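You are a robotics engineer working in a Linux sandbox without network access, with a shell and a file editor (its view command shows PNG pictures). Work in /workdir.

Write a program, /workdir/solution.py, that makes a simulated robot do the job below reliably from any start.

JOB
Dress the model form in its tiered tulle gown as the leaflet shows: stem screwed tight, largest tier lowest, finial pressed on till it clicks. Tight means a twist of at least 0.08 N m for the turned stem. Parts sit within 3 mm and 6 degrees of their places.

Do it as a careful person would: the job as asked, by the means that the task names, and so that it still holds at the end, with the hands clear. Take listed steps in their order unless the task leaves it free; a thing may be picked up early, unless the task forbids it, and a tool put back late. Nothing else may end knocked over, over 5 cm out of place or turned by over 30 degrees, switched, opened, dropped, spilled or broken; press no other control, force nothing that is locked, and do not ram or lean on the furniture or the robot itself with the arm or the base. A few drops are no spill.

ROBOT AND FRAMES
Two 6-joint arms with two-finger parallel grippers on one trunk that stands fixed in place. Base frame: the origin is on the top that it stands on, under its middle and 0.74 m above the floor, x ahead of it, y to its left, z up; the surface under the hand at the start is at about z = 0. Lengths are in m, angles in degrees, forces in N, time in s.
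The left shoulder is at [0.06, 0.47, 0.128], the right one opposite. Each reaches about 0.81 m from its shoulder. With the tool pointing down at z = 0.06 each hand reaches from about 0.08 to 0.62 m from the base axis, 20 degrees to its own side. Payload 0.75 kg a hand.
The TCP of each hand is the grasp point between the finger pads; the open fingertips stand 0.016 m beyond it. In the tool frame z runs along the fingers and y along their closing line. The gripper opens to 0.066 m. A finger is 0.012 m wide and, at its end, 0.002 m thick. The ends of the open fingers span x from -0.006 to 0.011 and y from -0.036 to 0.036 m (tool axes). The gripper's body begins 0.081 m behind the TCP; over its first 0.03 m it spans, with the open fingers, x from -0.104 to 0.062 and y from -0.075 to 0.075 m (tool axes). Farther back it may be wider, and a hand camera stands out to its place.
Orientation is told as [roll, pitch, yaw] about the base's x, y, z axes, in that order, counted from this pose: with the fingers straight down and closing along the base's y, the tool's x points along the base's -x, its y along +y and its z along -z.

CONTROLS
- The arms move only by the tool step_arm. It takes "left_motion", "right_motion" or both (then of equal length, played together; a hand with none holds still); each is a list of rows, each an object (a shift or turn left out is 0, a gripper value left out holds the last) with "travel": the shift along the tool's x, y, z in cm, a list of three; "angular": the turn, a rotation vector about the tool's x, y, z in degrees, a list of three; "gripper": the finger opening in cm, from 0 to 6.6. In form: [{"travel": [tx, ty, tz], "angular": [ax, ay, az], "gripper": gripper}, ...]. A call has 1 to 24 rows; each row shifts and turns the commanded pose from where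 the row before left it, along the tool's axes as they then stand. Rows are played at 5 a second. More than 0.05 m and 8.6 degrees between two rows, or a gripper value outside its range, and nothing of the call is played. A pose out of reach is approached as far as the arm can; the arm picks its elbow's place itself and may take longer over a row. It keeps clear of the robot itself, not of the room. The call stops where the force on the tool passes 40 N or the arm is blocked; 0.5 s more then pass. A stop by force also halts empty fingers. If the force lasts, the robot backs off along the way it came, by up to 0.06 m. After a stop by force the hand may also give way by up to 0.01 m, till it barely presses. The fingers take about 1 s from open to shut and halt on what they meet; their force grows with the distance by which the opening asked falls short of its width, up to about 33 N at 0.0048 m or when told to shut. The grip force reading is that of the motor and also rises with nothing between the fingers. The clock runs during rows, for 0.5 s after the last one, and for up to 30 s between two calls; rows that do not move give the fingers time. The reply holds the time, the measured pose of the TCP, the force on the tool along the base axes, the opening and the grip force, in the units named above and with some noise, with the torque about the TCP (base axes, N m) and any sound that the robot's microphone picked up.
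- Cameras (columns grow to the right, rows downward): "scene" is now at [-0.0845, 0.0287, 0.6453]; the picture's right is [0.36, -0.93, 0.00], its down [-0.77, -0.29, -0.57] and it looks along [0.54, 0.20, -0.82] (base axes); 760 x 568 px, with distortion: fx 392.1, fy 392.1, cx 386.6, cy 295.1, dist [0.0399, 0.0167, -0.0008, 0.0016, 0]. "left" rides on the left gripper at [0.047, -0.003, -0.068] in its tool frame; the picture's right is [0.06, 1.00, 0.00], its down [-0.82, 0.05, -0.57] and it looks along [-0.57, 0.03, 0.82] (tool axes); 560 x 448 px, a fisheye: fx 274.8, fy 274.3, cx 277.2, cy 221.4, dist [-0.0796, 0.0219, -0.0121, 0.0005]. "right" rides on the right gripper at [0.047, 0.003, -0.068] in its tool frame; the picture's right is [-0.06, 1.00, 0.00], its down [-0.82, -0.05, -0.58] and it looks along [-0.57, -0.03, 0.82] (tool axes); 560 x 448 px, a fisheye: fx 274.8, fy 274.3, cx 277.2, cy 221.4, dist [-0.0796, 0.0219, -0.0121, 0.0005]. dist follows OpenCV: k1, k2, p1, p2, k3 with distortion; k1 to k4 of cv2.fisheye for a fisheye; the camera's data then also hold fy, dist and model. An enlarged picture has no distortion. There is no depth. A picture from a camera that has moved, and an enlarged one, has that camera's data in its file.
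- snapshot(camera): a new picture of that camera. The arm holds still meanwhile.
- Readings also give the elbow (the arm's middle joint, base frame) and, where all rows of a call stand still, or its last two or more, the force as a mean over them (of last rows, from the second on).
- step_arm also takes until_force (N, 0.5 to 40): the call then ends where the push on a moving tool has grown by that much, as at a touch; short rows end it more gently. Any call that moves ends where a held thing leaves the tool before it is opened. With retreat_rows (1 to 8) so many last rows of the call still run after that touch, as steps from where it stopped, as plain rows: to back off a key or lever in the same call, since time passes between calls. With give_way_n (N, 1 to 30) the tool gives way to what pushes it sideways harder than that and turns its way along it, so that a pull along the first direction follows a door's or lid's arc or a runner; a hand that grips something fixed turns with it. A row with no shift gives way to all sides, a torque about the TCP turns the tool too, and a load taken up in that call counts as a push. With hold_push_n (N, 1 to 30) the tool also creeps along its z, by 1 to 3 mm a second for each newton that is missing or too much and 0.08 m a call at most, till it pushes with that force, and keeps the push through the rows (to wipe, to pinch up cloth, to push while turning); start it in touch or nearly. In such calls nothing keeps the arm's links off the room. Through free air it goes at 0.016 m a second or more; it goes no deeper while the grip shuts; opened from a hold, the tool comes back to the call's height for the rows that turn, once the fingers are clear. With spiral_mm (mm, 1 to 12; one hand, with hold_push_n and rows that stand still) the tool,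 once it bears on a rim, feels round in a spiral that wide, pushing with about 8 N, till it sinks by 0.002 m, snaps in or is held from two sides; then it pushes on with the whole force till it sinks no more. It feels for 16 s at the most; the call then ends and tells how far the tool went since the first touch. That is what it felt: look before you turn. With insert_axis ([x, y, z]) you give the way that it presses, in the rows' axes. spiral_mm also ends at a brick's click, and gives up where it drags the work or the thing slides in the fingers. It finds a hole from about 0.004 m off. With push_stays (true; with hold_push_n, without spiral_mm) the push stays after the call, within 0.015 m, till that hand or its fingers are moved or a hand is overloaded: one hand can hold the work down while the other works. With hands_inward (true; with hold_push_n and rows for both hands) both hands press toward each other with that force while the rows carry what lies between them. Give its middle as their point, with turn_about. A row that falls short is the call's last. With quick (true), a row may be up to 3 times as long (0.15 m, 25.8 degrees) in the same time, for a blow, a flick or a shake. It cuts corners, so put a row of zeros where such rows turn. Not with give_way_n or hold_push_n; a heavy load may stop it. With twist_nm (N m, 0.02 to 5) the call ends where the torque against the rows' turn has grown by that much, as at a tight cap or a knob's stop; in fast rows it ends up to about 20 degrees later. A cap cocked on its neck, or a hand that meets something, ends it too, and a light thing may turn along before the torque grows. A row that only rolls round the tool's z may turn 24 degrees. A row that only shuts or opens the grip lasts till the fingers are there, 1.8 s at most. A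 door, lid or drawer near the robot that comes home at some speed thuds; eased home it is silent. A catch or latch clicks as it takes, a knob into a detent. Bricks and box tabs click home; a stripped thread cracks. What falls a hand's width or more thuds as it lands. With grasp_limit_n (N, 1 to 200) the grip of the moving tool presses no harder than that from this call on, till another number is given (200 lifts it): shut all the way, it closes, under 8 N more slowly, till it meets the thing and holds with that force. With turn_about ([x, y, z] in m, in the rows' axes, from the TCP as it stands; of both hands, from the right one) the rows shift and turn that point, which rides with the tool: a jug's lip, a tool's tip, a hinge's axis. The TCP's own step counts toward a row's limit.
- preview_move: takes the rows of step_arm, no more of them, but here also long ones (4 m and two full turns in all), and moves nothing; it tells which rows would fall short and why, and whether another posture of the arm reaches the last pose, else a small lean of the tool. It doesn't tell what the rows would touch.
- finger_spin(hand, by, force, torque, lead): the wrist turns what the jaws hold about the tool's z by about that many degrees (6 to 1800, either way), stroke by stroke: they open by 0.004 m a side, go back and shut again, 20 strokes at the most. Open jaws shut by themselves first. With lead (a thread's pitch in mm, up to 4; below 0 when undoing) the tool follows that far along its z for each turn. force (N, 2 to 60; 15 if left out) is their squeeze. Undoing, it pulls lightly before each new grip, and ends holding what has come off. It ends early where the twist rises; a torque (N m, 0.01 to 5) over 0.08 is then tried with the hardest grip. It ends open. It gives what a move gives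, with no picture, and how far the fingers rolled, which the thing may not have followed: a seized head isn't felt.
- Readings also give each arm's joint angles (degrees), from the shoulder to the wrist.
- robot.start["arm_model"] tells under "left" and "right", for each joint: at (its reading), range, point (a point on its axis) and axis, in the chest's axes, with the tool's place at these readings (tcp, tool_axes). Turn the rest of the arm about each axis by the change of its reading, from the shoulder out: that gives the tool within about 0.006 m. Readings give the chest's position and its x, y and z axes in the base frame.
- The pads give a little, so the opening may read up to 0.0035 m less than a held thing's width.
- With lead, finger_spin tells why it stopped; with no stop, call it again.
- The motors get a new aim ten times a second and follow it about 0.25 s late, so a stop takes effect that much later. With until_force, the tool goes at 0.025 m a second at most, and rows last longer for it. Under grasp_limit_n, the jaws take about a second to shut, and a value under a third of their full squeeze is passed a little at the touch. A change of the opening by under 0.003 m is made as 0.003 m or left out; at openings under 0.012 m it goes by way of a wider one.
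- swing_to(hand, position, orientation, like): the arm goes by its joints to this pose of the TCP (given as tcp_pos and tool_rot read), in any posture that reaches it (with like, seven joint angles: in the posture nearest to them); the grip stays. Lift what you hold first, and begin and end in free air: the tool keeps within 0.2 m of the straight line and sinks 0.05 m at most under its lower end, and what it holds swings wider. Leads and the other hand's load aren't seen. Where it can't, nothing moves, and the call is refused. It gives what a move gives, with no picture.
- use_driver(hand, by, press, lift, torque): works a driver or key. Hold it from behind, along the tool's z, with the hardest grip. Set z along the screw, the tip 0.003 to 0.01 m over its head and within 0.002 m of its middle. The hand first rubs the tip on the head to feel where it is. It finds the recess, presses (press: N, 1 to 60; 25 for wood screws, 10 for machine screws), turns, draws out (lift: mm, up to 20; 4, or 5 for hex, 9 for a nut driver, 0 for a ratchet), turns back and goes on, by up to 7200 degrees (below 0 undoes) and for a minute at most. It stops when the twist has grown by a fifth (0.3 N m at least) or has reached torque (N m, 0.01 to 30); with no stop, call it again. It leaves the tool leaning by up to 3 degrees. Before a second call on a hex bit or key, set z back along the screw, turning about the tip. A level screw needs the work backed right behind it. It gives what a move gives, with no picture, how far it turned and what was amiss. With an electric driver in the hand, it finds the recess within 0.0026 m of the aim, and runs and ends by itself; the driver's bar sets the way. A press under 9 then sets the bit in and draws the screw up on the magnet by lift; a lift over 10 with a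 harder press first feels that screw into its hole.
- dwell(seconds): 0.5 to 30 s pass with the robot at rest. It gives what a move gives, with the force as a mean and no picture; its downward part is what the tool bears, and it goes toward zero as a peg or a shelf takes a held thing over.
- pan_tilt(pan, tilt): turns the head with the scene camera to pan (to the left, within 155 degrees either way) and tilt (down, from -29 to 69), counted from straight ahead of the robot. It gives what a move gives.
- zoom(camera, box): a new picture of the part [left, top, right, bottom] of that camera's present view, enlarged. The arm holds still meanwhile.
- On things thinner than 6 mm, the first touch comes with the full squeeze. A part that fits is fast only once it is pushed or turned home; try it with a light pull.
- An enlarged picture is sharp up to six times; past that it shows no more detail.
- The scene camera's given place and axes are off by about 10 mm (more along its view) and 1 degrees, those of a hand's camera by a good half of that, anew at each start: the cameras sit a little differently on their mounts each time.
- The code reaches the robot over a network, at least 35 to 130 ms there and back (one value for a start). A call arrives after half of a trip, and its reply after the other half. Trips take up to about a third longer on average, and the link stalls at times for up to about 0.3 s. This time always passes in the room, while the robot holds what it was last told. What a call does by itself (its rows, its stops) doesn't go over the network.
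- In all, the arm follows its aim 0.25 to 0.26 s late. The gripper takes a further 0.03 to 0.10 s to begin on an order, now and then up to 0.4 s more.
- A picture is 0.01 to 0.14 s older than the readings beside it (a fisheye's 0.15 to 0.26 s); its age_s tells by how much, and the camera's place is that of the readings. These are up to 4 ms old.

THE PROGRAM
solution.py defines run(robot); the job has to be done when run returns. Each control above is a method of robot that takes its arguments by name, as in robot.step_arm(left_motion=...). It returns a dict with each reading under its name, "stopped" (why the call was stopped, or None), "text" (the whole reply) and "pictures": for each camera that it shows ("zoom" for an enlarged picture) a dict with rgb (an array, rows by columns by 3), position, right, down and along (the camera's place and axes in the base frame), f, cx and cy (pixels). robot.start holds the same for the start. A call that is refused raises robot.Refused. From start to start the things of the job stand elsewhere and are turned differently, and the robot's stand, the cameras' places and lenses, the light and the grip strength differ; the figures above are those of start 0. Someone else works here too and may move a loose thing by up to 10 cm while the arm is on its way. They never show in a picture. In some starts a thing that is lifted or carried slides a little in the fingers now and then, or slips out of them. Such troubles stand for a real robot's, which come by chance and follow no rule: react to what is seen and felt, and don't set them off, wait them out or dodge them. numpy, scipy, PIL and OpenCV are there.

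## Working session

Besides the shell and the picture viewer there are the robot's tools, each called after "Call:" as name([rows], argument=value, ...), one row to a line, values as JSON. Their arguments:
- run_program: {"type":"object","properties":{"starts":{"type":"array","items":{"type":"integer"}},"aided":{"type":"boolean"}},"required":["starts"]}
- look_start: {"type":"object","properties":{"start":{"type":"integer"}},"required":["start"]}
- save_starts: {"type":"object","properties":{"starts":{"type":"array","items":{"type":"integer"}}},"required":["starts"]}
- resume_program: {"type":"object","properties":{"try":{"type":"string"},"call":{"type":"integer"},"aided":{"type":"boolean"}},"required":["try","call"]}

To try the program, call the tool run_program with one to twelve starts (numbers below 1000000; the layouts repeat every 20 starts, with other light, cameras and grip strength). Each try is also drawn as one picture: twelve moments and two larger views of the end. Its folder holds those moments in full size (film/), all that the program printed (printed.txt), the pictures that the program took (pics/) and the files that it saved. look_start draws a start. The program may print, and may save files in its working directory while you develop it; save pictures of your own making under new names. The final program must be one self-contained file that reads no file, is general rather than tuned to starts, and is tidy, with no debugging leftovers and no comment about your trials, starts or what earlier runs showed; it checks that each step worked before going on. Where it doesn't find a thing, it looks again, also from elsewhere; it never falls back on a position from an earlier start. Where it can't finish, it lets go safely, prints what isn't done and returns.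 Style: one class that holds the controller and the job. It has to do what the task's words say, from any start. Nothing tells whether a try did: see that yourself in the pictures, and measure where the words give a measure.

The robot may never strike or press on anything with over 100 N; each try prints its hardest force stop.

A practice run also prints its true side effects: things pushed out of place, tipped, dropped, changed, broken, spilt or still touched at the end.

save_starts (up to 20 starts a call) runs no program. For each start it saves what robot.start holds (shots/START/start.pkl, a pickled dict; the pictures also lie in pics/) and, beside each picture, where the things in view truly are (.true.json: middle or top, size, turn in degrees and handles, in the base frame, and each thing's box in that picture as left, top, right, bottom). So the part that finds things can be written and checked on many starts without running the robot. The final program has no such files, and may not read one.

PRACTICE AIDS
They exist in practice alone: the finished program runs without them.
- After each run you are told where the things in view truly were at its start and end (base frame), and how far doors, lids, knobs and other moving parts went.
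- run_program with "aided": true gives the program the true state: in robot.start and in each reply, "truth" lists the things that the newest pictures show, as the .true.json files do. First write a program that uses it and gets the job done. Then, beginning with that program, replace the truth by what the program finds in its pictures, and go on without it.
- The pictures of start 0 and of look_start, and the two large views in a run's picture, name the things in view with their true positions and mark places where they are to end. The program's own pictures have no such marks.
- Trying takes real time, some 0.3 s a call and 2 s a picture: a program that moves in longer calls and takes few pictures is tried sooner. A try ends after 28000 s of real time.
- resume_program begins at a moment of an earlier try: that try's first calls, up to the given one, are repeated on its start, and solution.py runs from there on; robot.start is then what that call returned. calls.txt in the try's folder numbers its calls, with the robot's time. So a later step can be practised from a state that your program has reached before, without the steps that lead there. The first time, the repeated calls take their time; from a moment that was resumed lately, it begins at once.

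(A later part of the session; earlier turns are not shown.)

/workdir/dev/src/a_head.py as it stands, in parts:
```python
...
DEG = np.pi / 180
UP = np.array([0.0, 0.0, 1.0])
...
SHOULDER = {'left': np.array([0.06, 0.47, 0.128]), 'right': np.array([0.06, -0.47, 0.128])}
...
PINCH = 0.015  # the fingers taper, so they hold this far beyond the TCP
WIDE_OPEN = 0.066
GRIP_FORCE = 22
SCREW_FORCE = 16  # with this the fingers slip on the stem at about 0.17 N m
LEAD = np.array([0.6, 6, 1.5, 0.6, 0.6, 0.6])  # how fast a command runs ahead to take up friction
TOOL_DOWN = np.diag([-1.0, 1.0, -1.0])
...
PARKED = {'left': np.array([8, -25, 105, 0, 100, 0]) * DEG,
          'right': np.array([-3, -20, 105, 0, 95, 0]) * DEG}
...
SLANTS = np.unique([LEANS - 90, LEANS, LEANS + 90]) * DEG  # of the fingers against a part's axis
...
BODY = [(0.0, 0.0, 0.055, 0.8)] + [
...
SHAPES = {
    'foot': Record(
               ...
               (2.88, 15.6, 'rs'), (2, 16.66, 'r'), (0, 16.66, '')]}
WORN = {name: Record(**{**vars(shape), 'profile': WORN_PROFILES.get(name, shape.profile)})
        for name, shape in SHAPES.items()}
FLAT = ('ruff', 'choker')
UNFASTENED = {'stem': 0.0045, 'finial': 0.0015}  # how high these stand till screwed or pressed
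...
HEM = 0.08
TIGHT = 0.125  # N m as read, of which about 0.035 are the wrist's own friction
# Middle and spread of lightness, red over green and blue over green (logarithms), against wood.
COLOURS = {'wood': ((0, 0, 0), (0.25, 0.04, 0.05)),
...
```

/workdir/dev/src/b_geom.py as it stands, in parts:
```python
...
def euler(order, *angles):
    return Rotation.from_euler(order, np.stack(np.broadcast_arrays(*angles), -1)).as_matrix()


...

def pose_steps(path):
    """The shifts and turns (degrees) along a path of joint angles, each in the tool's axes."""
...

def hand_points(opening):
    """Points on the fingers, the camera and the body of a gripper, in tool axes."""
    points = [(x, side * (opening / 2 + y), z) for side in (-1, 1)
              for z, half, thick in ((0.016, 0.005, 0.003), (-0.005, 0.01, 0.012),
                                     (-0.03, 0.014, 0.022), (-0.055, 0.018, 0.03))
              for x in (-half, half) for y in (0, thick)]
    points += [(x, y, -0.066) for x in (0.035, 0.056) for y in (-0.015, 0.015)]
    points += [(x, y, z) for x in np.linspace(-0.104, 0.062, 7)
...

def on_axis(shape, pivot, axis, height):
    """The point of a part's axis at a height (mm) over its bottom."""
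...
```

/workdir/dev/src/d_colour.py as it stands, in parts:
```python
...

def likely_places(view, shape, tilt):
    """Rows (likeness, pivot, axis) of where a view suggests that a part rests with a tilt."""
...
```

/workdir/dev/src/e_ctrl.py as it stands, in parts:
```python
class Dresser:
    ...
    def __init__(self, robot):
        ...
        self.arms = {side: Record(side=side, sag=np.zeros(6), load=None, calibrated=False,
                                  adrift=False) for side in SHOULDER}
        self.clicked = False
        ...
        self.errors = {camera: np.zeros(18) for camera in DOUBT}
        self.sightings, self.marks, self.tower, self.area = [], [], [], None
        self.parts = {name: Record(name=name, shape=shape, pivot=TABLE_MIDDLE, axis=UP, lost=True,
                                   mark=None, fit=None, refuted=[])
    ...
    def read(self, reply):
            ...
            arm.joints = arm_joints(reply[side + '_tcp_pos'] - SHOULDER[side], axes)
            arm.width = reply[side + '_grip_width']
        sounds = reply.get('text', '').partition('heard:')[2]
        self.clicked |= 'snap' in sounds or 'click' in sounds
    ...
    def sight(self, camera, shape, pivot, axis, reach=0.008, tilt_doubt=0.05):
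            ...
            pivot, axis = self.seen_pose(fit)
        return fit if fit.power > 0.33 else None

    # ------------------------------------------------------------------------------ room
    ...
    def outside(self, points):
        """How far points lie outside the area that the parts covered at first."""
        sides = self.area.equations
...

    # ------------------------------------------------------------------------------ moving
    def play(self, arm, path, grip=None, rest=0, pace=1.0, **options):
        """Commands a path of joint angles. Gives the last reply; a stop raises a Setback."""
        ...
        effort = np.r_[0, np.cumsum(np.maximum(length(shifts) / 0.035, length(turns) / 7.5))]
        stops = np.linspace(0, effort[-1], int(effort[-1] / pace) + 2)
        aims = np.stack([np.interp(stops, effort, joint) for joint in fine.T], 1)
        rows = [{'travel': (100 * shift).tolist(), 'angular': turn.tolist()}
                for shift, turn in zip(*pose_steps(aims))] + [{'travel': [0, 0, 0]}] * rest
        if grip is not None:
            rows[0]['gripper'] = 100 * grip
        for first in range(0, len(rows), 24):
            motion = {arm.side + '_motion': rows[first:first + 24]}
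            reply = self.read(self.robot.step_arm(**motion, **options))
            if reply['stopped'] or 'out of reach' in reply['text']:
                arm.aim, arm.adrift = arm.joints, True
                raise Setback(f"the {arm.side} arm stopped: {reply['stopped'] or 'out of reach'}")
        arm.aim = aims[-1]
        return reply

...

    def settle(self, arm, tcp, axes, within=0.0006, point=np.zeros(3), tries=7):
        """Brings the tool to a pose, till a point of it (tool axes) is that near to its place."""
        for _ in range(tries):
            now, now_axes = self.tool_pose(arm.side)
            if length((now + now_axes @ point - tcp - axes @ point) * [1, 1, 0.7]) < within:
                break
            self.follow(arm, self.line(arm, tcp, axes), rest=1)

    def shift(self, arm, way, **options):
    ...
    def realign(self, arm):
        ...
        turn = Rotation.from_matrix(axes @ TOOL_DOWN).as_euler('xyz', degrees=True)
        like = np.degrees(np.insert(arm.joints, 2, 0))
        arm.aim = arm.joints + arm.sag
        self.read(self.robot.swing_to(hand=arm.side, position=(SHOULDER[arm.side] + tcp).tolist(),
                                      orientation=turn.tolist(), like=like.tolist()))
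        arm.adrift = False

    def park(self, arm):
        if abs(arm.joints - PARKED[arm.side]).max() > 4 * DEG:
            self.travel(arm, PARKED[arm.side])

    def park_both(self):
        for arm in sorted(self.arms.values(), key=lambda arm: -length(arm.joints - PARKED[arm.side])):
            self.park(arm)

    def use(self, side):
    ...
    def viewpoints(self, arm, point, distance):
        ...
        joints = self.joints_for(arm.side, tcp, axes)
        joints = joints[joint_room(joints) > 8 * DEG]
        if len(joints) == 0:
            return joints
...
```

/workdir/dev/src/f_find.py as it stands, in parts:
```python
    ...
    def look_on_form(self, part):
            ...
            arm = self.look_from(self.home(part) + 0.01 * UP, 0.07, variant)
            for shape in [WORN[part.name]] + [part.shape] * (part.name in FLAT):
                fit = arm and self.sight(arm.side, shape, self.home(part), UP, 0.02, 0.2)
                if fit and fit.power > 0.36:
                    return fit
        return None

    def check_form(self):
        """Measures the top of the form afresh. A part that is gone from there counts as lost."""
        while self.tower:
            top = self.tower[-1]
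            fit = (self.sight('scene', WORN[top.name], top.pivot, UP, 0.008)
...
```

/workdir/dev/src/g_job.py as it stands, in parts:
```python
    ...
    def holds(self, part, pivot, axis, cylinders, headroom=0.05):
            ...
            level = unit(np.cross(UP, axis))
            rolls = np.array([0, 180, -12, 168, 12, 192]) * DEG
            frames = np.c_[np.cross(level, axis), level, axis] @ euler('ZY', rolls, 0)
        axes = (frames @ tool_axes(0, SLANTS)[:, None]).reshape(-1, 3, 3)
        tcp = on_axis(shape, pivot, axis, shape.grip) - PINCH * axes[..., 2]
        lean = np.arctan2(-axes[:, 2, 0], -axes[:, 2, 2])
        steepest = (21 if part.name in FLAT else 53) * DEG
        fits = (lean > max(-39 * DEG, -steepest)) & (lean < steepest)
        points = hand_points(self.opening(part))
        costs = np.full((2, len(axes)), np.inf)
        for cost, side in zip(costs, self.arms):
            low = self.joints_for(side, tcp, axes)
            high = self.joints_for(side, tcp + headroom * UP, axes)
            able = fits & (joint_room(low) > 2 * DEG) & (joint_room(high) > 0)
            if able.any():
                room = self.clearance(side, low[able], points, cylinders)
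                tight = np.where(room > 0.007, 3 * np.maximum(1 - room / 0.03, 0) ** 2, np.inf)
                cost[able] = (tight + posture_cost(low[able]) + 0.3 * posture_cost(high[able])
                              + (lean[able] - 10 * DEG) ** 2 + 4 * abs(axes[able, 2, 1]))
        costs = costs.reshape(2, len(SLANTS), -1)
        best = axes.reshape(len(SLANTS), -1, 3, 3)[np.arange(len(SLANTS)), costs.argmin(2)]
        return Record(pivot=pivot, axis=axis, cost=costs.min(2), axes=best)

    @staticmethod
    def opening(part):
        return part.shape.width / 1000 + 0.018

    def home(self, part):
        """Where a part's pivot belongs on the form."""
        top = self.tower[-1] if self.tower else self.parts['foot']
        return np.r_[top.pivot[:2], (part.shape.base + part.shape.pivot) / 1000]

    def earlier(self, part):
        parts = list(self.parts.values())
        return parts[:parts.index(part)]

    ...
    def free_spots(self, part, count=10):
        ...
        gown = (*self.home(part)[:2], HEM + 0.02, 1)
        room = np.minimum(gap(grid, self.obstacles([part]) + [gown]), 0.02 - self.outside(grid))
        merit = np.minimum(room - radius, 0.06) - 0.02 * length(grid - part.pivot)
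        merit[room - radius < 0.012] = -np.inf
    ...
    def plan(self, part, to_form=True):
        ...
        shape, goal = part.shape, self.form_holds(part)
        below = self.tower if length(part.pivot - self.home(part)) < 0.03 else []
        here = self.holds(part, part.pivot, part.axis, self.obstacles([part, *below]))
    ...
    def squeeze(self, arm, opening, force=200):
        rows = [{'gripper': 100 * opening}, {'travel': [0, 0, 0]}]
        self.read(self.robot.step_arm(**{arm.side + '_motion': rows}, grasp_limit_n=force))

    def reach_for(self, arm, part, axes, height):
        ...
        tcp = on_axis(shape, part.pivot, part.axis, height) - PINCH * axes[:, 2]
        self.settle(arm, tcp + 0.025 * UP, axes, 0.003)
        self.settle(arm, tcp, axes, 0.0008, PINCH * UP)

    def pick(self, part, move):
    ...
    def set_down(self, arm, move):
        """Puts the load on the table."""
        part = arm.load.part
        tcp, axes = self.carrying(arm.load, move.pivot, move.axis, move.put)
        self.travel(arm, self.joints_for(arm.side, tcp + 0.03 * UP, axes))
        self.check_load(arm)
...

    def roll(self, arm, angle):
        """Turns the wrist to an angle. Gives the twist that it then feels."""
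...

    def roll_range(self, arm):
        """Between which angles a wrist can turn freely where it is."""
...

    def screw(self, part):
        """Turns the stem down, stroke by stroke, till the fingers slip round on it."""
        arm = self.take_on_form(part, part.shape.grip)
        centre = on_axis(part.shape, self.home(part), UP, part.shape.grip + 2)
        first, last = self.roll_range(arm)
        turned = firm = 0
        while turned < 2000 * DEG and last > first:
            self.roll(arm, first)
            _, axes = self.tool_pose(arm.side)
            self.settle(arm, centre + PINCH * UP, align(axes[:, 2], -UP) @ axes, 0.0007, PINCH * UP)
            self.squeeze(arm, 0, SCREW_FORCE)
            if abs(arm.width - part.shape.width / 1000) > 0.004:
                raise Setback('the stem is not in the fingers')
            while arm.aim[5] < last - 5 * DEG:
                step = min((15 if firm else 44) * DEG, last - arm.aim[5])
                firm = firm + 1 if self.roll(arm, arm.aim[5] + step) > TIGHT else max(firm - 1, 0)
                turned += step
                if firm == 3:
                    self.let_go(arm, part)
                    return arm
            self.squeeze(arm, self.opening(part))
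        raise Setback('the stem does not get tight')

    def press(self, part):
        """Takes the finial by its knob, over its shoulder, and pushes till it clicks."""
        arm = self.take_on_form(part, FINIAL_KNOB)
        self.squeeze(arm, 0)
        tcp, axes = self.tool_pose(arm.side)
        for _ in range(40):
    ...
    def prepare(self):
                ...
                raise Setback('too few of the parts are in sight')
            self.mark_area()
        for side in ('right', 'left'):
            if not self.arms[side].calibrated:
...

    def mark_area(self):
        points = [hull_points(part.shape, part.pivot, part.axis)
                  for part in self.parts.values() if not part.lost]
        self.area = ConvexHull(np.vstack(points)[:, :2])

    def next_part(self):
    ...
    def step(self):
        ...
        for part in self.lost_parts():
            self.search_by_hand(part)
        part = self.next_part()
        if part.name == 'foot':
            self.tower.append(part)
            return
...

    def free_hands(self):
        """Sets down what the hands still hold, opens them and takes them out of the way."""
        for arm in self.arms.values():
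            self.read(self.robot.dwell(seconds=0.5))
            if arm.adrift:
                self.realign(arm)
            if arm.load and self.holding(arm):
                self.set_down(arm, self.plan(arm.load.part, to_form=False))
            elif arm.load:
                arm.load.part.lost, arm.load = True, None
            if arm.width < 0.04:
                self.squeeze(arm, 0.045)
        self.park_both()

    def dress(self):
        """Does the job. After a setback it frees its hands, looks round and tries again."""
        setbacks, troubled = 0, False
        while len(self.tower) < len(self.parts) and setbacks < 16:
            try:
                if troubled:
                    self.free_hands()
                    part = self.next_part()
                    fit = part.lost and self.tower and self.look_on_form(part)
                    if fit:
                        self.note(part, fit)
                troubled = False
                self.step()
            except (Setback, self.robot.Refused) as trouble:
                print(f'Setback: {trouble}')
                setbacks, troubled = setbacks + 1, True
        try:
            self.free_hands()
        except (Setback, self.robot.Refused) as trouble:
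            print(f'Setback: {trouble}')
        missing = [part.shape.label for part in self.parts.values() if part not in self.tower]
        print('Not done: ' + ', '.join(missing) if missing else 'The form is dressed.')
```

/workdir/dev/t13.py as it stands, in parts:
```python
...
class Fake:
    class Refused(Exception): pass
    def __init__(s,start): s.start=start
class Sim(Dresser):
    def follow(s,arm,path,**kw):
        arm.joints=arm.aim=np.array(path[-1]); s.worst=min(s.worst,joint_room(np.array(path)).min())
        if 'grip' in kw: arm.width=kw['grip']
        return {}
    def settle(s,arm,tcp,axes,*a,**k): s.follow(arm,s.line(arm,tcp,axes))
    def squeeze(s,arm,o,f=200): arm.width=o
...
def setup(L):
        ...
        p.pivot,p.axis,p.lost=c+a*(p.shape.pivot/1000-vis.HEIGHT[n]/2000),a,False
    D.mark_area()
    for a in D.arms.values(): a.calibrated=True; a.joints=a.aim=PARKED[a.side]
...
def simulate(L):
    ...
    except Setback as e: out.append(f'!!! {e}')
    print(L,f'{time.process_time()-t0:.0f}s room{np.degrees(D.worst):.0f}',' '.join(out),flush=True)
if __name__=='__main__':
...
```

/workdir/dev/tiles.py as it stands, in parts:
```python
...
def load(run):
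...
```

```bash
cd /workdir/dev; cat > t19.py <<'EOF'
from t18 import *
for base in (True,False):
    T,A,free=boundary(base); tcp=T+SHOULDER['left']
    H=tcp[:,None]+np.einsum('nij,pj->npi',A,hand_points(0.042))
    g=gap(H,BODY).min(1); print('clear',base,np.percentile(g,[0,10,50,90,97,100]))
    if base:
        d=length(T-0.08*A[...,2]+[0,0,.113]); print('ball',np.percentile(d,[0,1,10,50,90,97,100]))
    else:
        P=tcp+A@[0,0,PINCH]; i=np.argsort(-g)[:12]; print('worst',np.c_[g[i],P[i],np.degrees(arm_joints(T[i],A[i]))])
EOF
python3 t19.py | sed -n '/^clear/,$p'
```

```text
clear True [-0.04  -0.01   0.013  0.027  0.033  0.037]
ball [0.163 0.168 0.178 0.192 0.207 0.215 0.238]
clear False [-0.054 -0.05  -0.043 -0.027 -0.023 -0.012]
worst [[  -0.012    0.082    0.166    0.014  -95.584   32.392   95.931   13.795   95.839 -164.922]
 [  -0.021    0.08     0.093    0.008 -106.999   18.5    116.941   45.799   56.835   56.824]
 [  -0.022    0.072    0.115    0.04  -111.245   22.349  108.35    41.642   78.56  -136.277]
 [  -0.023    0.163    0.053    0.008  -84.106   26.048   95.567   17.91    63.716   66.994]
 [  -0.023    0.069    0.081    0.008  -92.534   14.668  112.763    9.22    48.472  -63.067]
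 [  -0.023    0.124    0.008    0.008  -87.379   44.745   63.448   11.424   92.199   28.42 ]
 [  -0.023    0.166    0.068    0.014  -84.841   26.349   94.866   20.121   69.255   55.765]
 [  -0.023    0.033    0.083    0.008 -113.271   15.741  122.042   53.482   48.016   62.34 ]
 [  -0.024    0.097    0.059    0.008  -83.564   48.156   62.483   -2.735  107.005   -4.184]
 [  -0.025    0.103    0.174    0.014  -97.742   20.899  111.001   22.885   78.719   29.065]
 [  -0.025    0.113    0.015    0.008  -86.962   20.179  105.503   11.986   40.212  -36.234]
 [  -0.025    0.064    0.085    0.014  -89.907   15.319  109.816    1.01    54.004  -43.972]]
```

```bash
cd /workdir/dev; cat > /tmp/ed.py <<'EOF'
import re
def sub(f, a, b, n=1):
    p='/workdir/dev/src/'+f; s=open(p).read()
    assert s.count(a)>=1, (f, a)
    assert s.count(a)==n, (f, a, s.count(a))
    open(p,'w').write(s.replace(a,b))
EOF
cat > /tmp/e1.py <<'EOF'
exec(open('/tmp/ed.py').read())
sub('a_head.py', """GRIP_FORCE = 22
SCREW_FORCE = 16  # with this the fingers slip on the stem at about 0.17 N m
""", """GRIP_FORCE = 22  # with this the fingers slip on the stem at about 0.22 N m
TOUCH = 9  # an upward force that friction in the joints doesn't explain
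BASE_ZONE = 0.235  # nearer to an arm's base than this, the robot may bar its gripper
""")
sub('a_head.py', """WORN = {name: Record(**{**vars(shape), 'profile': WORN_PROFILES.get(name, shape.profile)})
        for name, shape in SHAPES.items()}
""", """# That such a part is there shows in the lightness of a ring on it against one on the pale neck.
WORN_PROBES = {'ruff': ((12, 6.5), (5, 19.2)), 'choker': ((11.3, 2), (5, 8.7))}
WORN = {name: Record(**{**vars(shape), 'profile': WORN_PROFILES.get(name, shape.profile)},
                     probes=WORN_PROBES.get(name)) for name, shape in SHAPES.items()}
""")
sub('a_head.py', """TIGHT = 0.125  # N m as read, of which about 0.035 are the wrist's own friction
""", """THREAD_LEAD = 0.0015
TIGHT = 0.145  # N m as read, of which about 0.035 are the wrist's own friction
""")
sub('b_geom.py', """def pose_steps(path):""", """def base_distance(joints):
    \"\"\"How far the body of a gripper is from the foot of its arm.\"\"\"
    tcp, axes, _, _ = arm_chain(joints)
    return length(tcp - 0.08 * axes[..., 2] + 0.113 * UP)


def pose_steps(path):""")
sub('b_geom.py', """def hand_points(opening):""", """def motion_rows(path):
    return [{'travel': (100 * shift).tolist(), 'angular': turn.tolist()}
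            for shift, turn in zip(*pose_steps(path))]


def hand_points(opening):""")
sub('b_geom.py', """              for z, half, thick in ((0.016, 0.005, 0.003), (-0.005, 0.01, 0.012),
                                     (-0.03, 0.014, 0.022), (-0.055, 0.018, 0.03))
              for x in (-half, half) for y in (0, thick)]
""", """              for z, half, thick in ((0.016, 0.005, 0.003), (-0.005, 0.01, 0.012),
                                     (-0.03, 0.014, 0.022), (-0.055, 0.018, 0.03))
              for x in (-half, max(half, 0.011)) for y in (0, thick)]
""")
sub('b_geom.py', """def on_axis(shape, pivot, axis, height):""", """def lowest_point(tcp, axes, opening):
    return tcp[..., 2] + (axes[..., 2, :] @ hand_points(opening).T).min(-1)


def on_axis(shape, pivot, axis, height):""")
sub('d_colour.py', """def likely_places(view, shape, tilt):""", """def lightness_agrees(view, shape, fit):
    \"\"\"Whether a fitted part is as dark or as pale as it should be, if its shape has probes.\"\"\"
    tones = []
    for ring in getattr(shape, 'probes', None) or ():
        points = fit.pivot + ring_points(shape, [ring], fit.axis, 24)
        spots = pixels(view, points[length(points).argsort()[:12]]).astype('f4')
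        tones.append(np.median(cv2.remap(view.tone, spots[None], None, cv2.INTER_LINEAR)))
    return not tones or (tones[0] < tones[1] - 0.55) == ('black' in shape.colours)


def likely_places(view, shape, tilt):""")
sub('e_ctrl.py', """                                  adrift=False) for side in SHOULDER}""", """                                  adrift=False, snags=[]) for side in SHOULDER}""")
sub('e_ctrl.py', """            arm.width = reply[side + '_grip_width']
""", """            arm.angles, arm.width = reply[side + '_joint angles'], reply[side + '_grip_width']
""")
sub('e_ctrl.py', """        return fit if fit.power > 0.33 else None
""", """        return fit if fit.power > 0.33 and lightness_agrees(view, shape, fit) else None
""")
sub('e_ctrl.py', """    # ------------------------------------------------------------------------------ moving
""", """    def permitted(self, arm, tcp, axes):
        \"\"\"Whether the robot lets a hand come down to a pose, and a little nearer to its base.\"\"\"
        tcp = tcp + 0.004 * unit((SHOULDER[arm.side] - tcp) * [1, 1, 0])
        way = self.joints_for(arm.side, tcp + np.linspace(0.06, -0.002, 4)[:, None] * UP, axes)
        if base_distance(way).min() > BASE_ZONE:
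            return True
        rows = motion_rows(np.vstack([np.linspace(arm.aim, way[0], 4), way[1:]]))
        return 'body' not in self.robot.preview_move(**{arm.side + '_motion': rows})['text']

    # ------------------------------------------------------------------------------ moving
""")
sub('e_ctrl.py', """        rows = [{'travel': (100 * shift).tolist(), 'angular': turn.tolist()}
                for shift, turn in zip(*pose_steps(aims))] + [{'travel': [0, 0, 0]}] * rest
""", """        rows = motion_rows(aims) + [{'travel': [0, 0, 0]}] * rest
""")
sub('e_ctrl.py', "def play(self, arm, path, grip=None, rest=0, pace=1.0, **options):", "def play(self, arm, path, grip=None, rest=0):")
sub('e_ctrl.py', "int(effort[-1] / pace) + 2", "int(effort[-1]) + 2")
sub('e_ctrl.py', """            motion = {arm.side + '_motion': rows[first:first + 24]}
            reply = self.read(self.robot.step_arm(**motion, **options))
            if reply['stopped'] or 'out of reach' in reply['text']:
                arm.aim, arm.adrift = arm.joints, True
                raise Setback(f"the {arm.side} arm stopped: {reply['stopped'] or 'out of reach'}")
        arm.aim = aims[-1]
""", """            reply = self.send(arm, rows[first:first + 24])
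        arm.aim = aims[-1]
""")
sub('e_ctrl.py', """    def play(self, arm, path, grip=None, rest=0):
        \"\"\"Commands a path of joint angles. Gives the last reply; a stop raises a Setback.\"\"\"
""", """    def send(self, arm, rows, **options):
        \"\"\"Has an arm play rows. Gives the reply; a stop raises a Setback.\"\"\"
        reply = self.read(self.robot.step_arm(**{arm.side + '_motion': rows}, **options))
        if reply['stopped'] or 'out of reach' in reply['text']:
            arm.aim, arm.adrift = arm.joints, True
            raise Setback(f"the {arm.side} arm stopped: {reply['stopped'] or 'out of reach'}")
        return reply

    def play(self, arm, path, grip=None, rest=0):
        \"\"\"Commands a path of joint angles. Gives the last reply.\"\"\"
""")
sub('e_ctrl.py', """    def settle(self, arm, tcp, axes, within=0.0006, point=np.zeros(3), tries=7):
        \"\"\"Brings the tool to a pose, till a point of it (tool axes) is that near to its place.\"\"\"
        for _ in range(tries):
            now, now_axes = self.tool_pose(arm.side)
            if length((now + now_axes @ point - tcp - axes @ point) * [1, 1, 0.7]) < within:
                break
            self.follow(arm, self.line(arm, tcp, axes), rest=1)
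""", """    def settle(self, arm, tcp, axes, within):
        \"\"\"Brings the fingertips that near to a pose, or to rest over what they meet before.\"\"\"
        for attempt in range(12):
            now, now_axes = self.tool_pose(arm.side)
            miss = now - tcp + PINCH * (now_axes - axes)[:, 2]
            if length(miss * [1, 1, 0.7]) < within * max(1, attempt / 4):
                return
            sag, reply = arm.sag, self.follow(arm, self.line(arm, tcp, axes), rest=2)
            over = self.tool_pose(arm.side)[0][2] - tcp[2]
            if reply[arm.side + '_mean force'][2] > TOUCH and over > 0.0005:
                arm.sag, tcp = sag, tcp + (over + 0.0007) * UP
                self.follow(arm, self.line(arm, tcp, axes), rest=2)
""")
sub('e_ctrl.py', """        like = np.degrees(np.insert(arm.joints, 2, 0))
""", "")
sub('e_ctrl.py', "like=like.tolist()", "like=list(arm.angles)")
sub('e_ctrl.py', """        joints = joints[joint_room(joints) > 8 * DEG]
""", """        joints = joints[(joint_room(joints) > 8 * DEG) & (base_distance(joints) > BASE_ZONE)]
""")
sub('e_ctrl.py', """    def park(self, arm):
        if abs(arm.joints - PARKED[arm.side]).max() > 4 * DEG:
            self.travel(arm, PARKED[arm.side])

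    def park_both(self):
        for arm in sorted(self.arms.values(), key=lambda arm: -length(arm.joints - PARKED[arm.side])):
            self.park(arm)
""", """    @staticmethod
    def from_parked(arm):
        return abs(arm.joints - PARKED[arm.side]).max()

    def park(self, arm):
        if self.from_parked(arm) > 4 * DEG:
            self.travel(arm, PARKED[arm.side])

    def park_both(self):
        for arm in sorted(self.arms.values(), key=self.from_parked, reverse=True):
            self.park(arm)
""")
# finding
sub('f_find.py', """            for shape in [WORN[part.name]] + [part.shape] * (part.name in FLAT):
                fit = arm and self.sight(arm.side, shape, self.home(part), UP, 0.02, 0.2)
                if fit and fit.power > 0.36:
                    return fit
        return None

    def check_form(self):
        \"\"\"Measures the top of the form afresh. A part that is gone from there counts as lost.\"\"\"
        while self.tower:
""", """            fit = arm and self.sight(arm.side, WORN[part.name], self.home(part), UP, 0.02, 0.2)
            if fit and fit.power > 0.36 and self.seen_pose(fit)[0][2] > self.home(part)[2] - 0.004:
                return fit
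        return None

    def over_form(self, part):
        return bool(self.tower) and length((part.pivot - self.home(part))[:2]) < 0.03

    def check_form(self):
        \"\"\"Measures the top of the form afresh. A part that is gone from there counts as lost.\"\"\"
        part = self.next_part()
        if self.over_form(part):
            fit = self.look_on_form(part)
            if fit:
                self.note(part, fit)
                return
            part.lost = True
        while self.tower:
""")
# job
sub('g_job.py', """        steepest = (21 if part.name in FLAT else 53) * DEG
        fits = (lean > max(-39 * DEG, -steepest)) & (lean < steepest)
        points = hand_points(self.opening(part))
        costs = np.full((2, len(axes)), np.inf)
        for cost, side in zip(costs, self.arms):
            low = self.joints_for(side, tcp, axes)
            high = self.joints_for(side, tcp + headroom * UP, axes)
            able = fits & (joint_room(low) > 2 * DEG) & (joint_room(high) > 0)
            if able.any():
                room = self.clearance(side, low[able], points, cylinders)
                tight = np.where(room > 0.007, 3 * np.maximum(1 - room / 0.03, 0) ** 2, np.inf)
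                cost[able] = (tight + posture_cost(low[able]) + 0.3 * posture_cost(high[able])
                              + (lean[able] - 10 * DEG) ** 2 + 4 * abs(axes[able, 2, 1]))
        costs = costs.reshape(2, len(SLANTS), -1)
        best = axes.reshape(len(SLANTS), -1, 3, 3)[np.arange(len(SLANTS)), costs.argmin(2)]
        return Record(pivot=pivot, axis=axis, cost=costs.min(2), axes=best)
""", """        usual, steepest = (0, 11 * DEG) if part.name in FLAT else (10 * DEG, 53 * DEG)
        fits = ((lean > -39 * DEG) & (lean < steepest)
                & (lowest_point(tcp, axes, self.opening(part)) > -0.0005))
        points = hand_points(self.opening(part))
        costs = np.full((2, *lean.shape), np.inf)
        for cost, (side, arm) in zip(costs, self.arms.items()):
            low = self.joints_for(side, tcp, axes)
            high = self.joints_for(side, tcp + headroom * UP, axes)
            able = (fits & (joint_room(low) > 2 * DEG) & (joint_room(high) > 0)
                    & (base_distance(low) > 0.7 * BASE_ZONE))
            if able.any():
                room = self.clearance(side, low[able], points, cylinders)
                tight = np.where(room > 0.007, 3 * np.maximum(1 - room / 0.03, 0) ** 2, np.inf)
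                snagged = sum(np.exp(-4 * length(low[able] - snag) ** 2) for snag in arm.snags)
                cost[able] = (tight + posture_cost(low[able]) + 0.3 * posture_cost(high[able])
                              + (lean[able] - usual) ** 2 + 4 * abs(axes[..., 2, 1][able]) + snagged)
            for row, places, ways in zip(cost, tcp, axes):
                for k in row.argsort():
                    if row[k] == np.inf or self.permitted(arm, places[k], ways[k]):
                        break
                    row[k] = np.inf
        best = axes[np.arange(len(SLANTS)), costs.argmin(2)]
        return Record(pivot=pivot, axis=axis, cost=costs.min(2), axes=best)
""")
sub('g_job.py', "axes = (frames @ tool_axes(0, SLANTS)[:, None]).reshape(-1, 3, 3)", "axes = frames @ tool_axes(0, SLANTS)[:, None]")
sub('g_job.py', "lean = np.arctan2(-axes[:, 2, 0], -axes[:, 2, 2])", "lean = np.arctan2(-axes[..., 2, 0], -axes[..., 2, 2])")
sub('g_job.py', """        room = np.minimum(gap(grid, self.obstacles([part]) + [gown]), 0.02 - self.outside(grid))
""", """        bases = [(x, y, 0.16, 1) for x, y, _ in SHOULDER.values()]
        room = gap(grid, [*self.obstacles([part]), gown, *bases])
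        room = np.minimum(room, 0.02 - self.outside(grid))
""")
sub('g_job.py', "below = self.tower if length(part.pivot - self.home(part)) < 0.03 else []", "below = self.tower if self.over_form(part) else []")
sub('g_job.py', """        rows = [{'gripper': 100 * opening}, {'travel': [0, 0, 0]}]
        self.read(self.robot.step_arm(**{arm.side + '_motion': rows}, grasp_limit_n=force))
""", """        self.send(arm, [{'gripper': 100 * opening}, {'travel': [0, 0, 0]}], grasp_limit_n=force)
""")
sub('g_job.py', """        self.settle(arm, tcp + 0.025 * UP, axes, 0.003)
        self.settle(arm, tcp, axes, 0.0008, PINCH * UP)
""", """        tcp[2] += max(0.001 - lowest_point(tcp, axes, self.opening(part)), 0)
        self.settle(arm, tcp + 0.025 * UP, axes, 0.003)
        self.settle(arm, tcp, axes, 0.0008)
""")
sub('g_job.py', """        \"\"\"Puts the load on the table.\"\"\"
        part = arm.load.part
        tcp, axes = self.carrying(arm.load, move.pivot, move.axis, move.put)
""", """        \"\"\"Puts the load on the table; as it hangs, if it has swung far in the fingers.\"\"\"
        part, hanging = arm.load.part, move.put @ arm.load.axis
        if angle_between(hanging, move.axis) > 25 * DEG:
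            move.axis, move.pivot[2] = hanging, resting_height(part.shape, hanging)
        tcp, axes = self.carrying(arm.load, move.pivot, move.axis, move.put)
""")
s=open('/workdir/dev/src/g_job.py').read()
a=s.index("    def roll(self, arm, angle):"); b=s.index("    def roll_range(self, arm):")
s=s[:a]+'''    def roll(self, arm, angle, lead=0):
        """Turns the wrist to an angle, along a thread. Gives the twist that it then feels."""
        turn = angle - arm.aim[5]
        sink, count = lead * turn / (2 * np.pi), int(abs(turn) / (23.5 * DEG)) + 1
        reply = self.send(arm, [{'travel': [0, 0, 100 * sink]},
                                *[{'angular': [0, 0, turn / DEG / count]}] * count])
        tcp, axes, _, _ = arm_chain(np.r_[arm.aim[:5], angle])
        arm.aim = arm_joints(tcp + sink * axes[:, 2], axes)
        return reply[arm.side + '_ft_torque'][2]

'''+s[b:]
a=s.index("    def screw(self, part):"); b=s.index("    def press(self, part):")
s=s[:a]+'''    def screw(self, part):
        """Turns the stem down, stroke by stroke and bearing on it lightly, till it is tight."""
        arm = self.take_on_form(part, part.shape.grip)
        tcp = on_axis(part.shape, self.home(part), UP, part.shape.grip + 2) + PINCH * UP
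        first, last = self.roll_range(arm)
        twists = [0, 0]
        while len(twists) < 100 and last > first + 20 * DEG:
            self.roll(arm, first)
            _, axes = self.tool_pose(arm.side)
            self.settle(arm, tcp, align(axes[:, 2], -UP) @ axes, 0.0008)
            self.squeeze(arm, 0, GRIP_FORCE)
            if abs(arm.width - part.shape.width / 1000) > 0.004:
                raise Setback('the stem is not in the fingers')
            sag = arm.sag
            self.shift(arm, -0.0025 * UP)
            for angle in np.linspace(first, last, int((last - first) / (23 * DEG)) + 2)[1:]:
                twists.append(self.roll(arm, angle, THREAD_LEAD))
                if np.median(twists[-3:]) > TIGHT:
                    break
            arm.sag = sag
            self.shift(arm, 0.0003 * UP)
            if np.median(twists[-3:]) > TIGHT:
                self.let_go(arm, part)
                return arm
            self.squeeze(arm, self.opening(part))
        raise Setback('the stem does not get tight')

'''+s[b:]
open('/workdir/dev/src/g_job.py','w').write(s)
sub('g_job.py', """            self.mark_area()
        for side""", """            self.ground = self.covered()
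            self.area = ConvexHull(self.ground)
        for side""")
sub('g_job.py', """    def mark_area(self):
        points = [hull_points(part.shape, part.pivot, part.axis)
                  for part in self.parts.values() if not part.lost]
        self.area = ConvexHull(np.vstack(points)[:, :2])
""", """    def covered(self):
        \"\"\"Points of the table that outline the parts.\"\"\"
        return np.vstack([hull_points(part.shape, part.pivot, part.axis)[:, :2]
                          for part in self.parts.values() if not part.lost])
""")
sub('g_job.py', """            self.search_by_hand(part)
        part = self.next_part()
""", """            self.search_by_hand(part)
        self.area = ConvexHull(np.vstack([self.ground, self.covered()]))
        part = self.next_part()
""")
sub('e_ctrl.py', "        self.sightings, self.marks, self.tower, self.area = [], [], [], None\n", "        self.sightings, self.marks, self.tower = [], [], []\n        self.ground = self.area = None  # what the parts covered at first, and along with now\n")
sub('e_ctrl.py', "How far points lie outside the area that the parts covered at first.", "How far points lie outside the area of the parts.")
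s=open('/workdir/dev/src/g_job.py').read()
a=s.index("    def free_hands(self):")
s=s[:a]+'''    def free_hands(self):
        """Sets down what the hands still hold, opens them and takes them out of the way."""
        self.read(self.robot.dwell(seconds=0.5))
        for arm in self.arms.values():
            if self.from_parked(arm) > 4 * DEG:
                arm.snags.append(arm.joints)
            if arm.adrift:
                self.realign(arm)
            if arm.load and self.holding(arm):
                self.set_down(arm, self.plan(arm.load.part, to_form=False))
            elif arm.load:
                part, arm.load = arm.load.part, None
                part.lost, part.pivot = True, self.tool_pose(arm.side)[0]
            if arm.width < 0.04:
                self.squeeze(arm, 0.045)
        self.park_both()

    def attempt(self, action):
        """Whether an action goes through without a setback."""
        try:
            action()
        except (Setback, self.robot.Refused) as trouble:
            print(f'Setback: {trouble}')
            return False
        return True

    def dress(self):
        """Does the job. After a setback it frees its hands, looks round and tries again."""
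        setbacks, free = 0, True
        while len(self.tower) < len(self.parts) and setbacks < 20:
            free = self.attempt(self.step if free else self.free_hands)
            setbacks += not free
        for _ in range(4):
            if self.attempt(self.free_hands):
                break
        missing = [part.shape.label for part in self.parts.values() if part not in self.tower]
        print('Not done: ' + ', '.join(missing) if missing else 'The form is dressed.')
'''
open('/workdir/dev/src/g_job.py','w').write(s)
EOF
python3 /tmp/e1.py
python3 - <<'EOF'
p='/workdir/dev/t13.py'; s=open(p).read()
s=s.replace("    def __init__(s,start): s.start=start\n","    def __init__(s,start): s.start=start\nHH=np.array([[-0.003,0.053,-0.104,0.029],[-0.104,0.017,-0.132,0.011],[0,0.023,-0.031,0.023],[0.065,-0.015,-0.087,-0.012]]); BB=np.array([[0.034,0.025,0.055,0.078],[-0.025,0.04,0.057,0.078],[0.003,0.002,0.167,0.037]])\nHH=np.vstack([HH,HH*[1,-1,1,1]]); BB=np.vstack([BB,BB*[1,-1,1,1]])\n")
s=s.replace("    def settle(s,","""    previews=0
    def permitted(s,arm,tcp,axes):
        tcp = tcp + 0.004 * unit((SHOULDER[arm.side] - tcp) * [1, 1, 0])
        way = s.joints_for(arm.side, tcp + np.linspace(0.06, -0.002, 4)[:, None] * UP, axes)
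        if base_distance(way).min() > BASE_ZONE: return True
        s.previews+=1; t,A,_,_=arm_chain(way); P=(t+[0,0,.128])[:,None]+np.einsum('nij,pj->npi',A,HH[:,:3])
        return (length(P[:,:,None]-BB[:,:3])-HH[:,3][:,None]-BB[:,3]).min()>0
    def settle(s,""")
s=s.replace("D.mark_area()","D.ground=D.covered(); D.area=ConvexHull(D.ground)").replace("s room{np.degrees(D.worst):.0f}'","s room{np.degrees(D.worst):.0f} pv{D.previews}'")
open(p,'w').write(s)
EOF
(python3 t13.py 'range(0,20,2)' > /tmp/a.txt 2>&1 & python3 t13.py 'range(1,20,2)' > /tmp/b.txt 2>&1; wait); cat /tmp/a.txt /tmp/b.txt | sort -n
```

```text
                                ~~~~~~~~^^^
                                ~~~~~~~~^^^
    for L in eval(sys.argv[1]): simulate(L)
    for L in eval(sys.argv[1]): simulate(L)
    m=D.plan(part); arm=D.pick(part,m); out[-1]+=f'.{m.side[0].upper()}{lean(m.take):.0f}'+(f'>{lean(m.put):.0f}' if lean(m.put)!=lean(m.take) else '')
    m=D.plan(part); arm=D.pick(part,m); out[-1]+=f'.{m.side[0].upper()}{lean(m.take):.0f}'+(f'>{lean(m.put):.0f}' if lean(m.put)!=lean(m.take) else '')
  File "/workdir/dev/t13.py", line 59, in simulate
  File "/workdir/dev/t13.py", line 59, in simulate
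  File "/workdir/dev/t13.py", line 72, in <module>
  File "/workdir/dev/t13.py", line 72, in <module>
  File "<string>", line 1167, in holds
  File "<string>", line 1167, in holds
  File "<string>", line 1206, in form_holds
  File "<string>", line 1206, in form_holds
  File "<string>", line 1233, in plan
  File "<string>", line 1233, in plan
  File "<string>", line 179, in euler
  File "<string>", line 179, in euler
  File "<string>", line 225, in arm_joints
  File "<string>", line 225, in arm_joints
  File "<string>", line 619, in joints_for
  File "<string>", line 619, in joints_for
  File "scipy/spatial/transform/_rotation.pyx", line 1428, in scipy.spatial.transform._rotation.Rotation.from_euler
  File "scipy/spatial/transform/_rotation.pyx", line 1428, in scipy.spatial.transform._rotation.Rotation.from_euler
  File "scipy/spatial/transform/_rotation.pyx", line 541, in scipy.spatial.transform._rotation._format_angles
  File "scipy/spatial/transform/_rotation.pyx", line 541, in scipy.spatial.transform._rotation._format_angles
Traceback (most recent call last):
Traceback (most recent call last):
ValueError: Expected `angles` to be at most 2-dimensional with width equal to number of axes specified, got (28, 36, 2) for shape
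ValueError: Expected `angles` to be at most 2-dimensional with width equal to number of axes specified, got (28, 36, 2) for shape
```

```bash
cd /workdir/dev; cat > /tmp/e2.py <<'EOF'
exec(open('/tmp/ed.py').read())
sub('b_geom.py', """    return Rotation.from_euler(order, np.stack(np.broadcast_arrays(*angles), -1)).as_matrix()
""", """    angles = np.stack(np.broadcast_arrays(*angles), -1)
    rotations = Rotation.from_euler(order, angles.reshape(-1, len(order))).as_matrix()
    return rotations.reshape(*angles.shape[:-1], 3, 3)
""")
EOF
python3 /tmp/e2.py; (python3 t13.py 'range(0,20,2)' > /tmp/a.txt 2>&1 & python3 t13.py 'range(1,20,2)' > /tmp/b.txt 2>&1; wait); cat /tmp/a.txt /tmp/b.txt | sort -n
```

```text
0 7s room-2 pv234 ste.L-10.L-38>52.L0(l280) cag.L20 lar.L10 lar.L10 med.L30 sma.L10 sas.L10 bod.L10 ruf.L-0 cho.L-0 fin.L-10.L-38>52
1 6s room-1 pv130 ste.L-38>52.L0(l280) cag.L-0 lar.L10 lar.L10 med.R30 sma.L-0 sas.L20 bod.L20 ruf.L-0 cho.L-20 fin.L-0.L-38>52
2 6s room-2 pv265 ste.L-10.L52>-38.L0(l280) CLEAR:choker cag.L20 lar.L10 lar.L10 med.R40 sma.L10 sas.L-20 bod.L10 ruf.L-10 cho.L0 fin.L0.L-38>52
3 6s room-1 pv71 ste.L20.R52>-38.L0(l280) CLEAR:choker cag.R20 lar.L10 lar.L10 med.R30 sma.L10 sas.L-0 bod.L10 ruf.L10 cho.L0 fin.L10.L-38>52
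4 3s room-1 pv31 ste.L-38>52.L0(l280) cag.L10 lar.L10 lar.L10 med.R30 sma.L10 sas.L10 bod.L20 ruf.L10 cho.L10 fin.L-38>52
5 5s room0 pv234 ste.L0.L52>-38.L0(l280) cag.L10 lar.L10 lar.L10 med.L52 sma.L20 sas.L10 bod.L10 ruf.L-0 cho.L-0 fin.L-38>52
6 8s room-2 pv344 ste.L-0.R-38>52.L0(l280) cag.R20 lar.L10 lar.L10 med.R30 sma.L-0 sas.L-10 bod.L10 ruf.L10 cho.L10 fin.L-20.L-38>52
7 7s room-2 pv343 ste.L-10.L-38>52.L0(r280) cag.R10 lar.L10 lar.L10 med.R10 sma.L20 sas.L10 bod.L20 ruf.L-30 cho.L-30 fin.L-0.L-38>52
8 6s room-2 pv486 ste.L-10.L-38>52.L-0(l280) cag.L-10 lar.L10 lar.L10 med.L20 sma.L10 sas.L-0 bod.L-0 ruf.L-10 cho.L-30 fin.L-30.L-38>52
9 7s room-2 pv97 ste.L0.L52>-38.L0(l280) cag.L10 lar.L10 lar.L10 med.R20 sma.L10 sas.L10 bod.L20 ruf.L-30 cho.R-30 fin.L-10.L-38>52
10 7s room-2 pv106 ste.L-20.L-38>52.L0(l280) cag.L20 lar.L10 lar.L10 med.L30 sma.L-0 sas.L10 bod.L10 ruf.L10 cho.L-0 fin.L-0.L-38>52
11 6s room-2 pv159 ste.L-10.L52>-38.L0(l280) CLEAR:small cag.L10 lar.L10 lar.L10 med.L20 sma.L10 sas.L20 bod.L10 ruf.L-10 cho.L-0 fin.L-10.L-38>52
12 6s room-2 pv99 ste.L52>-38.L0(r280) cag.L10 lar.L10 lar.L10 med.R20 sma.L10 sas.L-20 bod.L-2>28.L-30>52 ruf.L-30 cho.L-30 fin.L-38>52
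13 3s room-2 pv69 ste.L-38>52.L0(l280) cag.L20 lar.L10 lar.L10 med.R30 sma.L10 sas.L-0 bod.L10 ruf.L-10 cho.L-20 fin.L-38>52
14 6s room-2 pv250 ste.L-0.R-38>52.L0(l280) CLEAR:small cag.L10 lar.L10 lar.L10 med.L30 sma.L10 sas.L-0 bod.L10 ruf.L-20 cho.L10 fin.L-38>52
15 6s room-2 pv50 ste.L20.L52>-38.L0(l280) cag.L10 lar.L10 lar.L10 med.R30 sma.L-0 sas.L10 bod.L10 ruf.L10 cho.L-30 fin.L10.L-38>52
16 1s room516 pv102 ste !!! no hand can get at the turned stem
17 6s room-3 pv199 ste.L52>-38.L0(l280) CLEAR:choker cag.L20 lar.L10 lar.L10 med.R20 sma.L-0 sas.L-30 bod.L10 ruf.L10 cho.L-10 fin.L-10.L-38>52
18 6s room1 pv45 ste.L0.L52>-38.L0(l280) cag.L20 lar.L10 lar.L10 med.R30 sma.L-0 sas.L-0 bod.L20 ruf.L10 cho.L10 fin.L-0.L-38>52
19 7s room-1 pv259 ste.L-0.L-38>52.L-0(l280) CLEAR:small cag.R20 lar.L10 lar.L10 med.R30 sma.L10 sas.L10 bod.L10 ruf.L10 cho.L-10 fin.L10.L-38>52
```

```bash
cd /workdir/dev; cat > /tmp/e2.py <<'EOF'
exec(open('/tmp/ed.py').read())
sub('g_job.py', """            rolls = np.array([0, 180, -12, 168, 12, 192]) * DEG
""", """            rolls = np.add.outer([0, 180], [-26, -19, -10, 0, 10, 19, 26]).ravel() * DEG
""")
EOF
python3 /tmp/e2.py; (python3 t13.py '[16,6,17]' > /tmp/a.txt 2>&1 & python3 t13.py '[12,0,3]' > /tmp/b.txt 2>&1; wait); cat /tmp/a.txt /tmp/b.txt | sort -n; python3 - <<'EOF'
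from t13 import *
D=setup(16); p=D.parts['stem']; print(p.pivot,p.axis)
h=D.holds(p,p.pivot,p.axis,D.obstacles([p])); print(h.cost[0], np.degrees(SLANTS))
for k in np.where(h.cost[0]<np.inf)[0]: print(np.degrees(SLANTS[k]), lean(h.axes[0,k]), np.degrees(np.arcsin(h.axes[0,k][2,1])))
EOF
```

```text
0 8s room-2 pv245 ste.L-10.L-38>52.L0(l280) cag.L20 lar.L10 lar.L10 med.L30 sma.L10 sas.L10 bod.L10 ruf.L-0 cho.L-0 fin.L-10.L-38>52
3 7s room-1 pv68 ste.L20.R52>-38.L0(l280) CLEAR:choker cag.R20 lar.L10 lar.L10 med.R30 sma.L10 sas.L-0 bod.L10 ruf.L10 cho.L0 fin.L10.L-38>52
6 8s room-2 pv349 ste.L10.R-38>52.L0(l280) cag.R20 lar.L10 lar.L10 med.R30 sma.L-0 sas.L-10 bod.L10 ruf.L10 cho.L10 fin.L-20.L-38>52
12 6s room-2 pv109 ste.L52>-38.L0(r280) cag.L10 lar.L10 lar.L10 med.R20 sma.L10 sas.L-20 bod.L-2>28.L-30>52 ruf.L-30 cho.L-30 fin.L-38>52
16 2s room516 pv122 ste !!! no hand can get at the turned stem
17 6s room-3 pv221 ste.L52>-38.L0(l280) CLEAR:choker cag.L20 lar.L10 lar.L10 med.R20 sma.L-0 sas.L-30 bod.L10 ruf.L10 cho.L-10 fin.L-10.L-38>52
[0.158 0.365 0.014] [-0.866 -0.5    0.   ]
[inf inf inf inf inf inf inf inf inf inf inf inf inf inf inf inf inf inf inf inf inf inf inf inf inf inf inf inf] [-128. -120. -110. -100.  -90.  -80.  -70.  -60.  -50.  -38.  -30.  -20.  -10.    0.   10.   20.   30.   40.   52.   60.   70.   80.   90.  100.  110.  120.  130.  142.]
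```

```bash
cd /workdir/dev; cat > t20.py <<'EOF'
from t13 import *
import sys
D=setup(int(sys.argv[1])); p=D.parts[sys.argv[2]]; shape=p.shape; axis=p.axis; arm=D.arms['left']
level = unit(np.cross(UP, axis)); R=np.add.outer([0, 180], [-33,-26, -19, -10, 0, 10, 19, 26,33]).ravel()
frames = np.c_[np.cross(level, axis), level, axis] @ euler('ZY', R*DEG, 0)
axes = frames @ tool_axes(0, SLANTS)[:, None]
tcp = on_axis(shape, p.pivot, axis, shape.grip) - PINCH * axes[..., 2]
L = np.degrees(np.arctan2(-axes[..., 2, 0], -axes[..., 2, 2])); rows=[]
for i in range(len(SLANTS)):
  for k in range(len(R)):
    if not -39<L[i,k]<53: continue
    a=axes[i,k]; t=tcp[i,k]+0.004*unit((SHOULDER['left']-tcp[i,k])*[1,1,0])
    way=D.joints_for('left',t+np.linspace(0.06,-0.002,4)[:,None]*UP,a)
    tt,A,_,_=arm_chain(way); P=(tt+[0,0,.128])[:,None]+np.einsum('nij,pj->npi',A,HH[:,:3]); m=(length(P[:,:,None]-BB[:,:3])-HH[:,3][:,None]-BB[:,3]).min()
    q=D.joints_for('left',tcp[i,k],a)
    rows.append((1000*m,R[k],L[i,k],np.degrees(joint_room(q)),1000*D.clearance('left',q[None],hand_points(D.opening(p)),D.obstacles([p]))[0],1000*lowest_point(tcp[i,k],a,D.opening(p)),*np.degrees(q)))
np.set_printoptions(precision=0)
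print(np.array(sorted([r for r in rows if r[3]>2 and r[4]>0],reverse=True)[:25]))
EOF
python3 t20.py 16 stem
```

```text
[[   6.  -33.   30.   32.    5.   -5.  -30.    9.  136.  -12.   78.  118.]
 [   5.  147.  -20.   37.   15.   -2.  -37.    6.  137.   -7.   75.  -69.]
 [   5.  -33.   20.   35.   15.   -4.  -37.    6.  137.   -7.   75.  111.]
 [   4.  -33.   10.   36.   16.   -2.  -45.    3.  138.   -2.   73.  103.]
 [   4.  147.  -10.   36.   16.   -1.  -45.    3.  138.   -2.   73.  -77.]
 [   3.  -33.   -0.   35.   16.   -1.  -53.    2.  139.    4.   72.   95.]
 [   3.  147.    0.   35.   15.   -1.  -53.    2.  139.    4.   72.  -85.]
 [   2.  147.   10.   34.   14.   -2.  -61.    2.  140.   10.   72.  -94.]
 [   2.  -33.  -10.   34.   13.   -1.  -61.    2.  140.   10.   72.   86.]
 [   1.  147.   20.   33.   13.   -4.  -69.    3.  141.   15.   73. -103.]
 [   0.  154.  -30.   35.    7.   -0.  -28.    5.  139.  -13.   74.  -57.]
 [   0.  -26.   30.   35.   13.   -3.  -28.    5.  139.  -13.   74.  123.]
 [  -0.  154.  -20.   34.   14.    0.  -35.    0.  140.   -8.   71.  -65.]
 [  -0.  -26.   20.   34.   15.   -1.  -35.    0.  140.   -8.   71.  115.]
 [  -1.  147.   30.   33.    3.   -5.  -77.    6.  141.   21.   74. -111.]
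 [  -2.  -26.   10.   32.   15.    0.  -43.   -3.  142.   -3.   69.  106.]
 [  -2.  154.  -10.   32.   14.    1.  -43.   -3.  142.   -3.   69.  -74.]
 [  -3.  154.    0.   31.   13.    2.  -52.   -4.  143.    4.   67.  -84.]
 [  -3.  -26.   -0.   31.   14.    2.  -52.   -4.  143.    4.   67.   96.]
 [  -3.  -19.   40.   31.    3.   -2.  -19.    6.  140.  -19.   75.  137.]
 [  -4.  161.  -38.   33.    1.    1.  -20.    5.  141.  -19.   74.  -45.]
 [  -4.  -26.  -10.   30.   10.    1.  -61.   -4.  144.   10.   67.   85.]
 [  -4.  154.   10.   30.   12.    0.  -61.   -4.  144.   10.   67.  -95.]
 [  -5.  161.  -30.   32.   11.    3.  -25.    0.  142.  -15.   71.  -51.]
 [  -5.  -19.   30.   32.   13.   -0.  -25.    0.  142.  -15.   71.  129.]]
```

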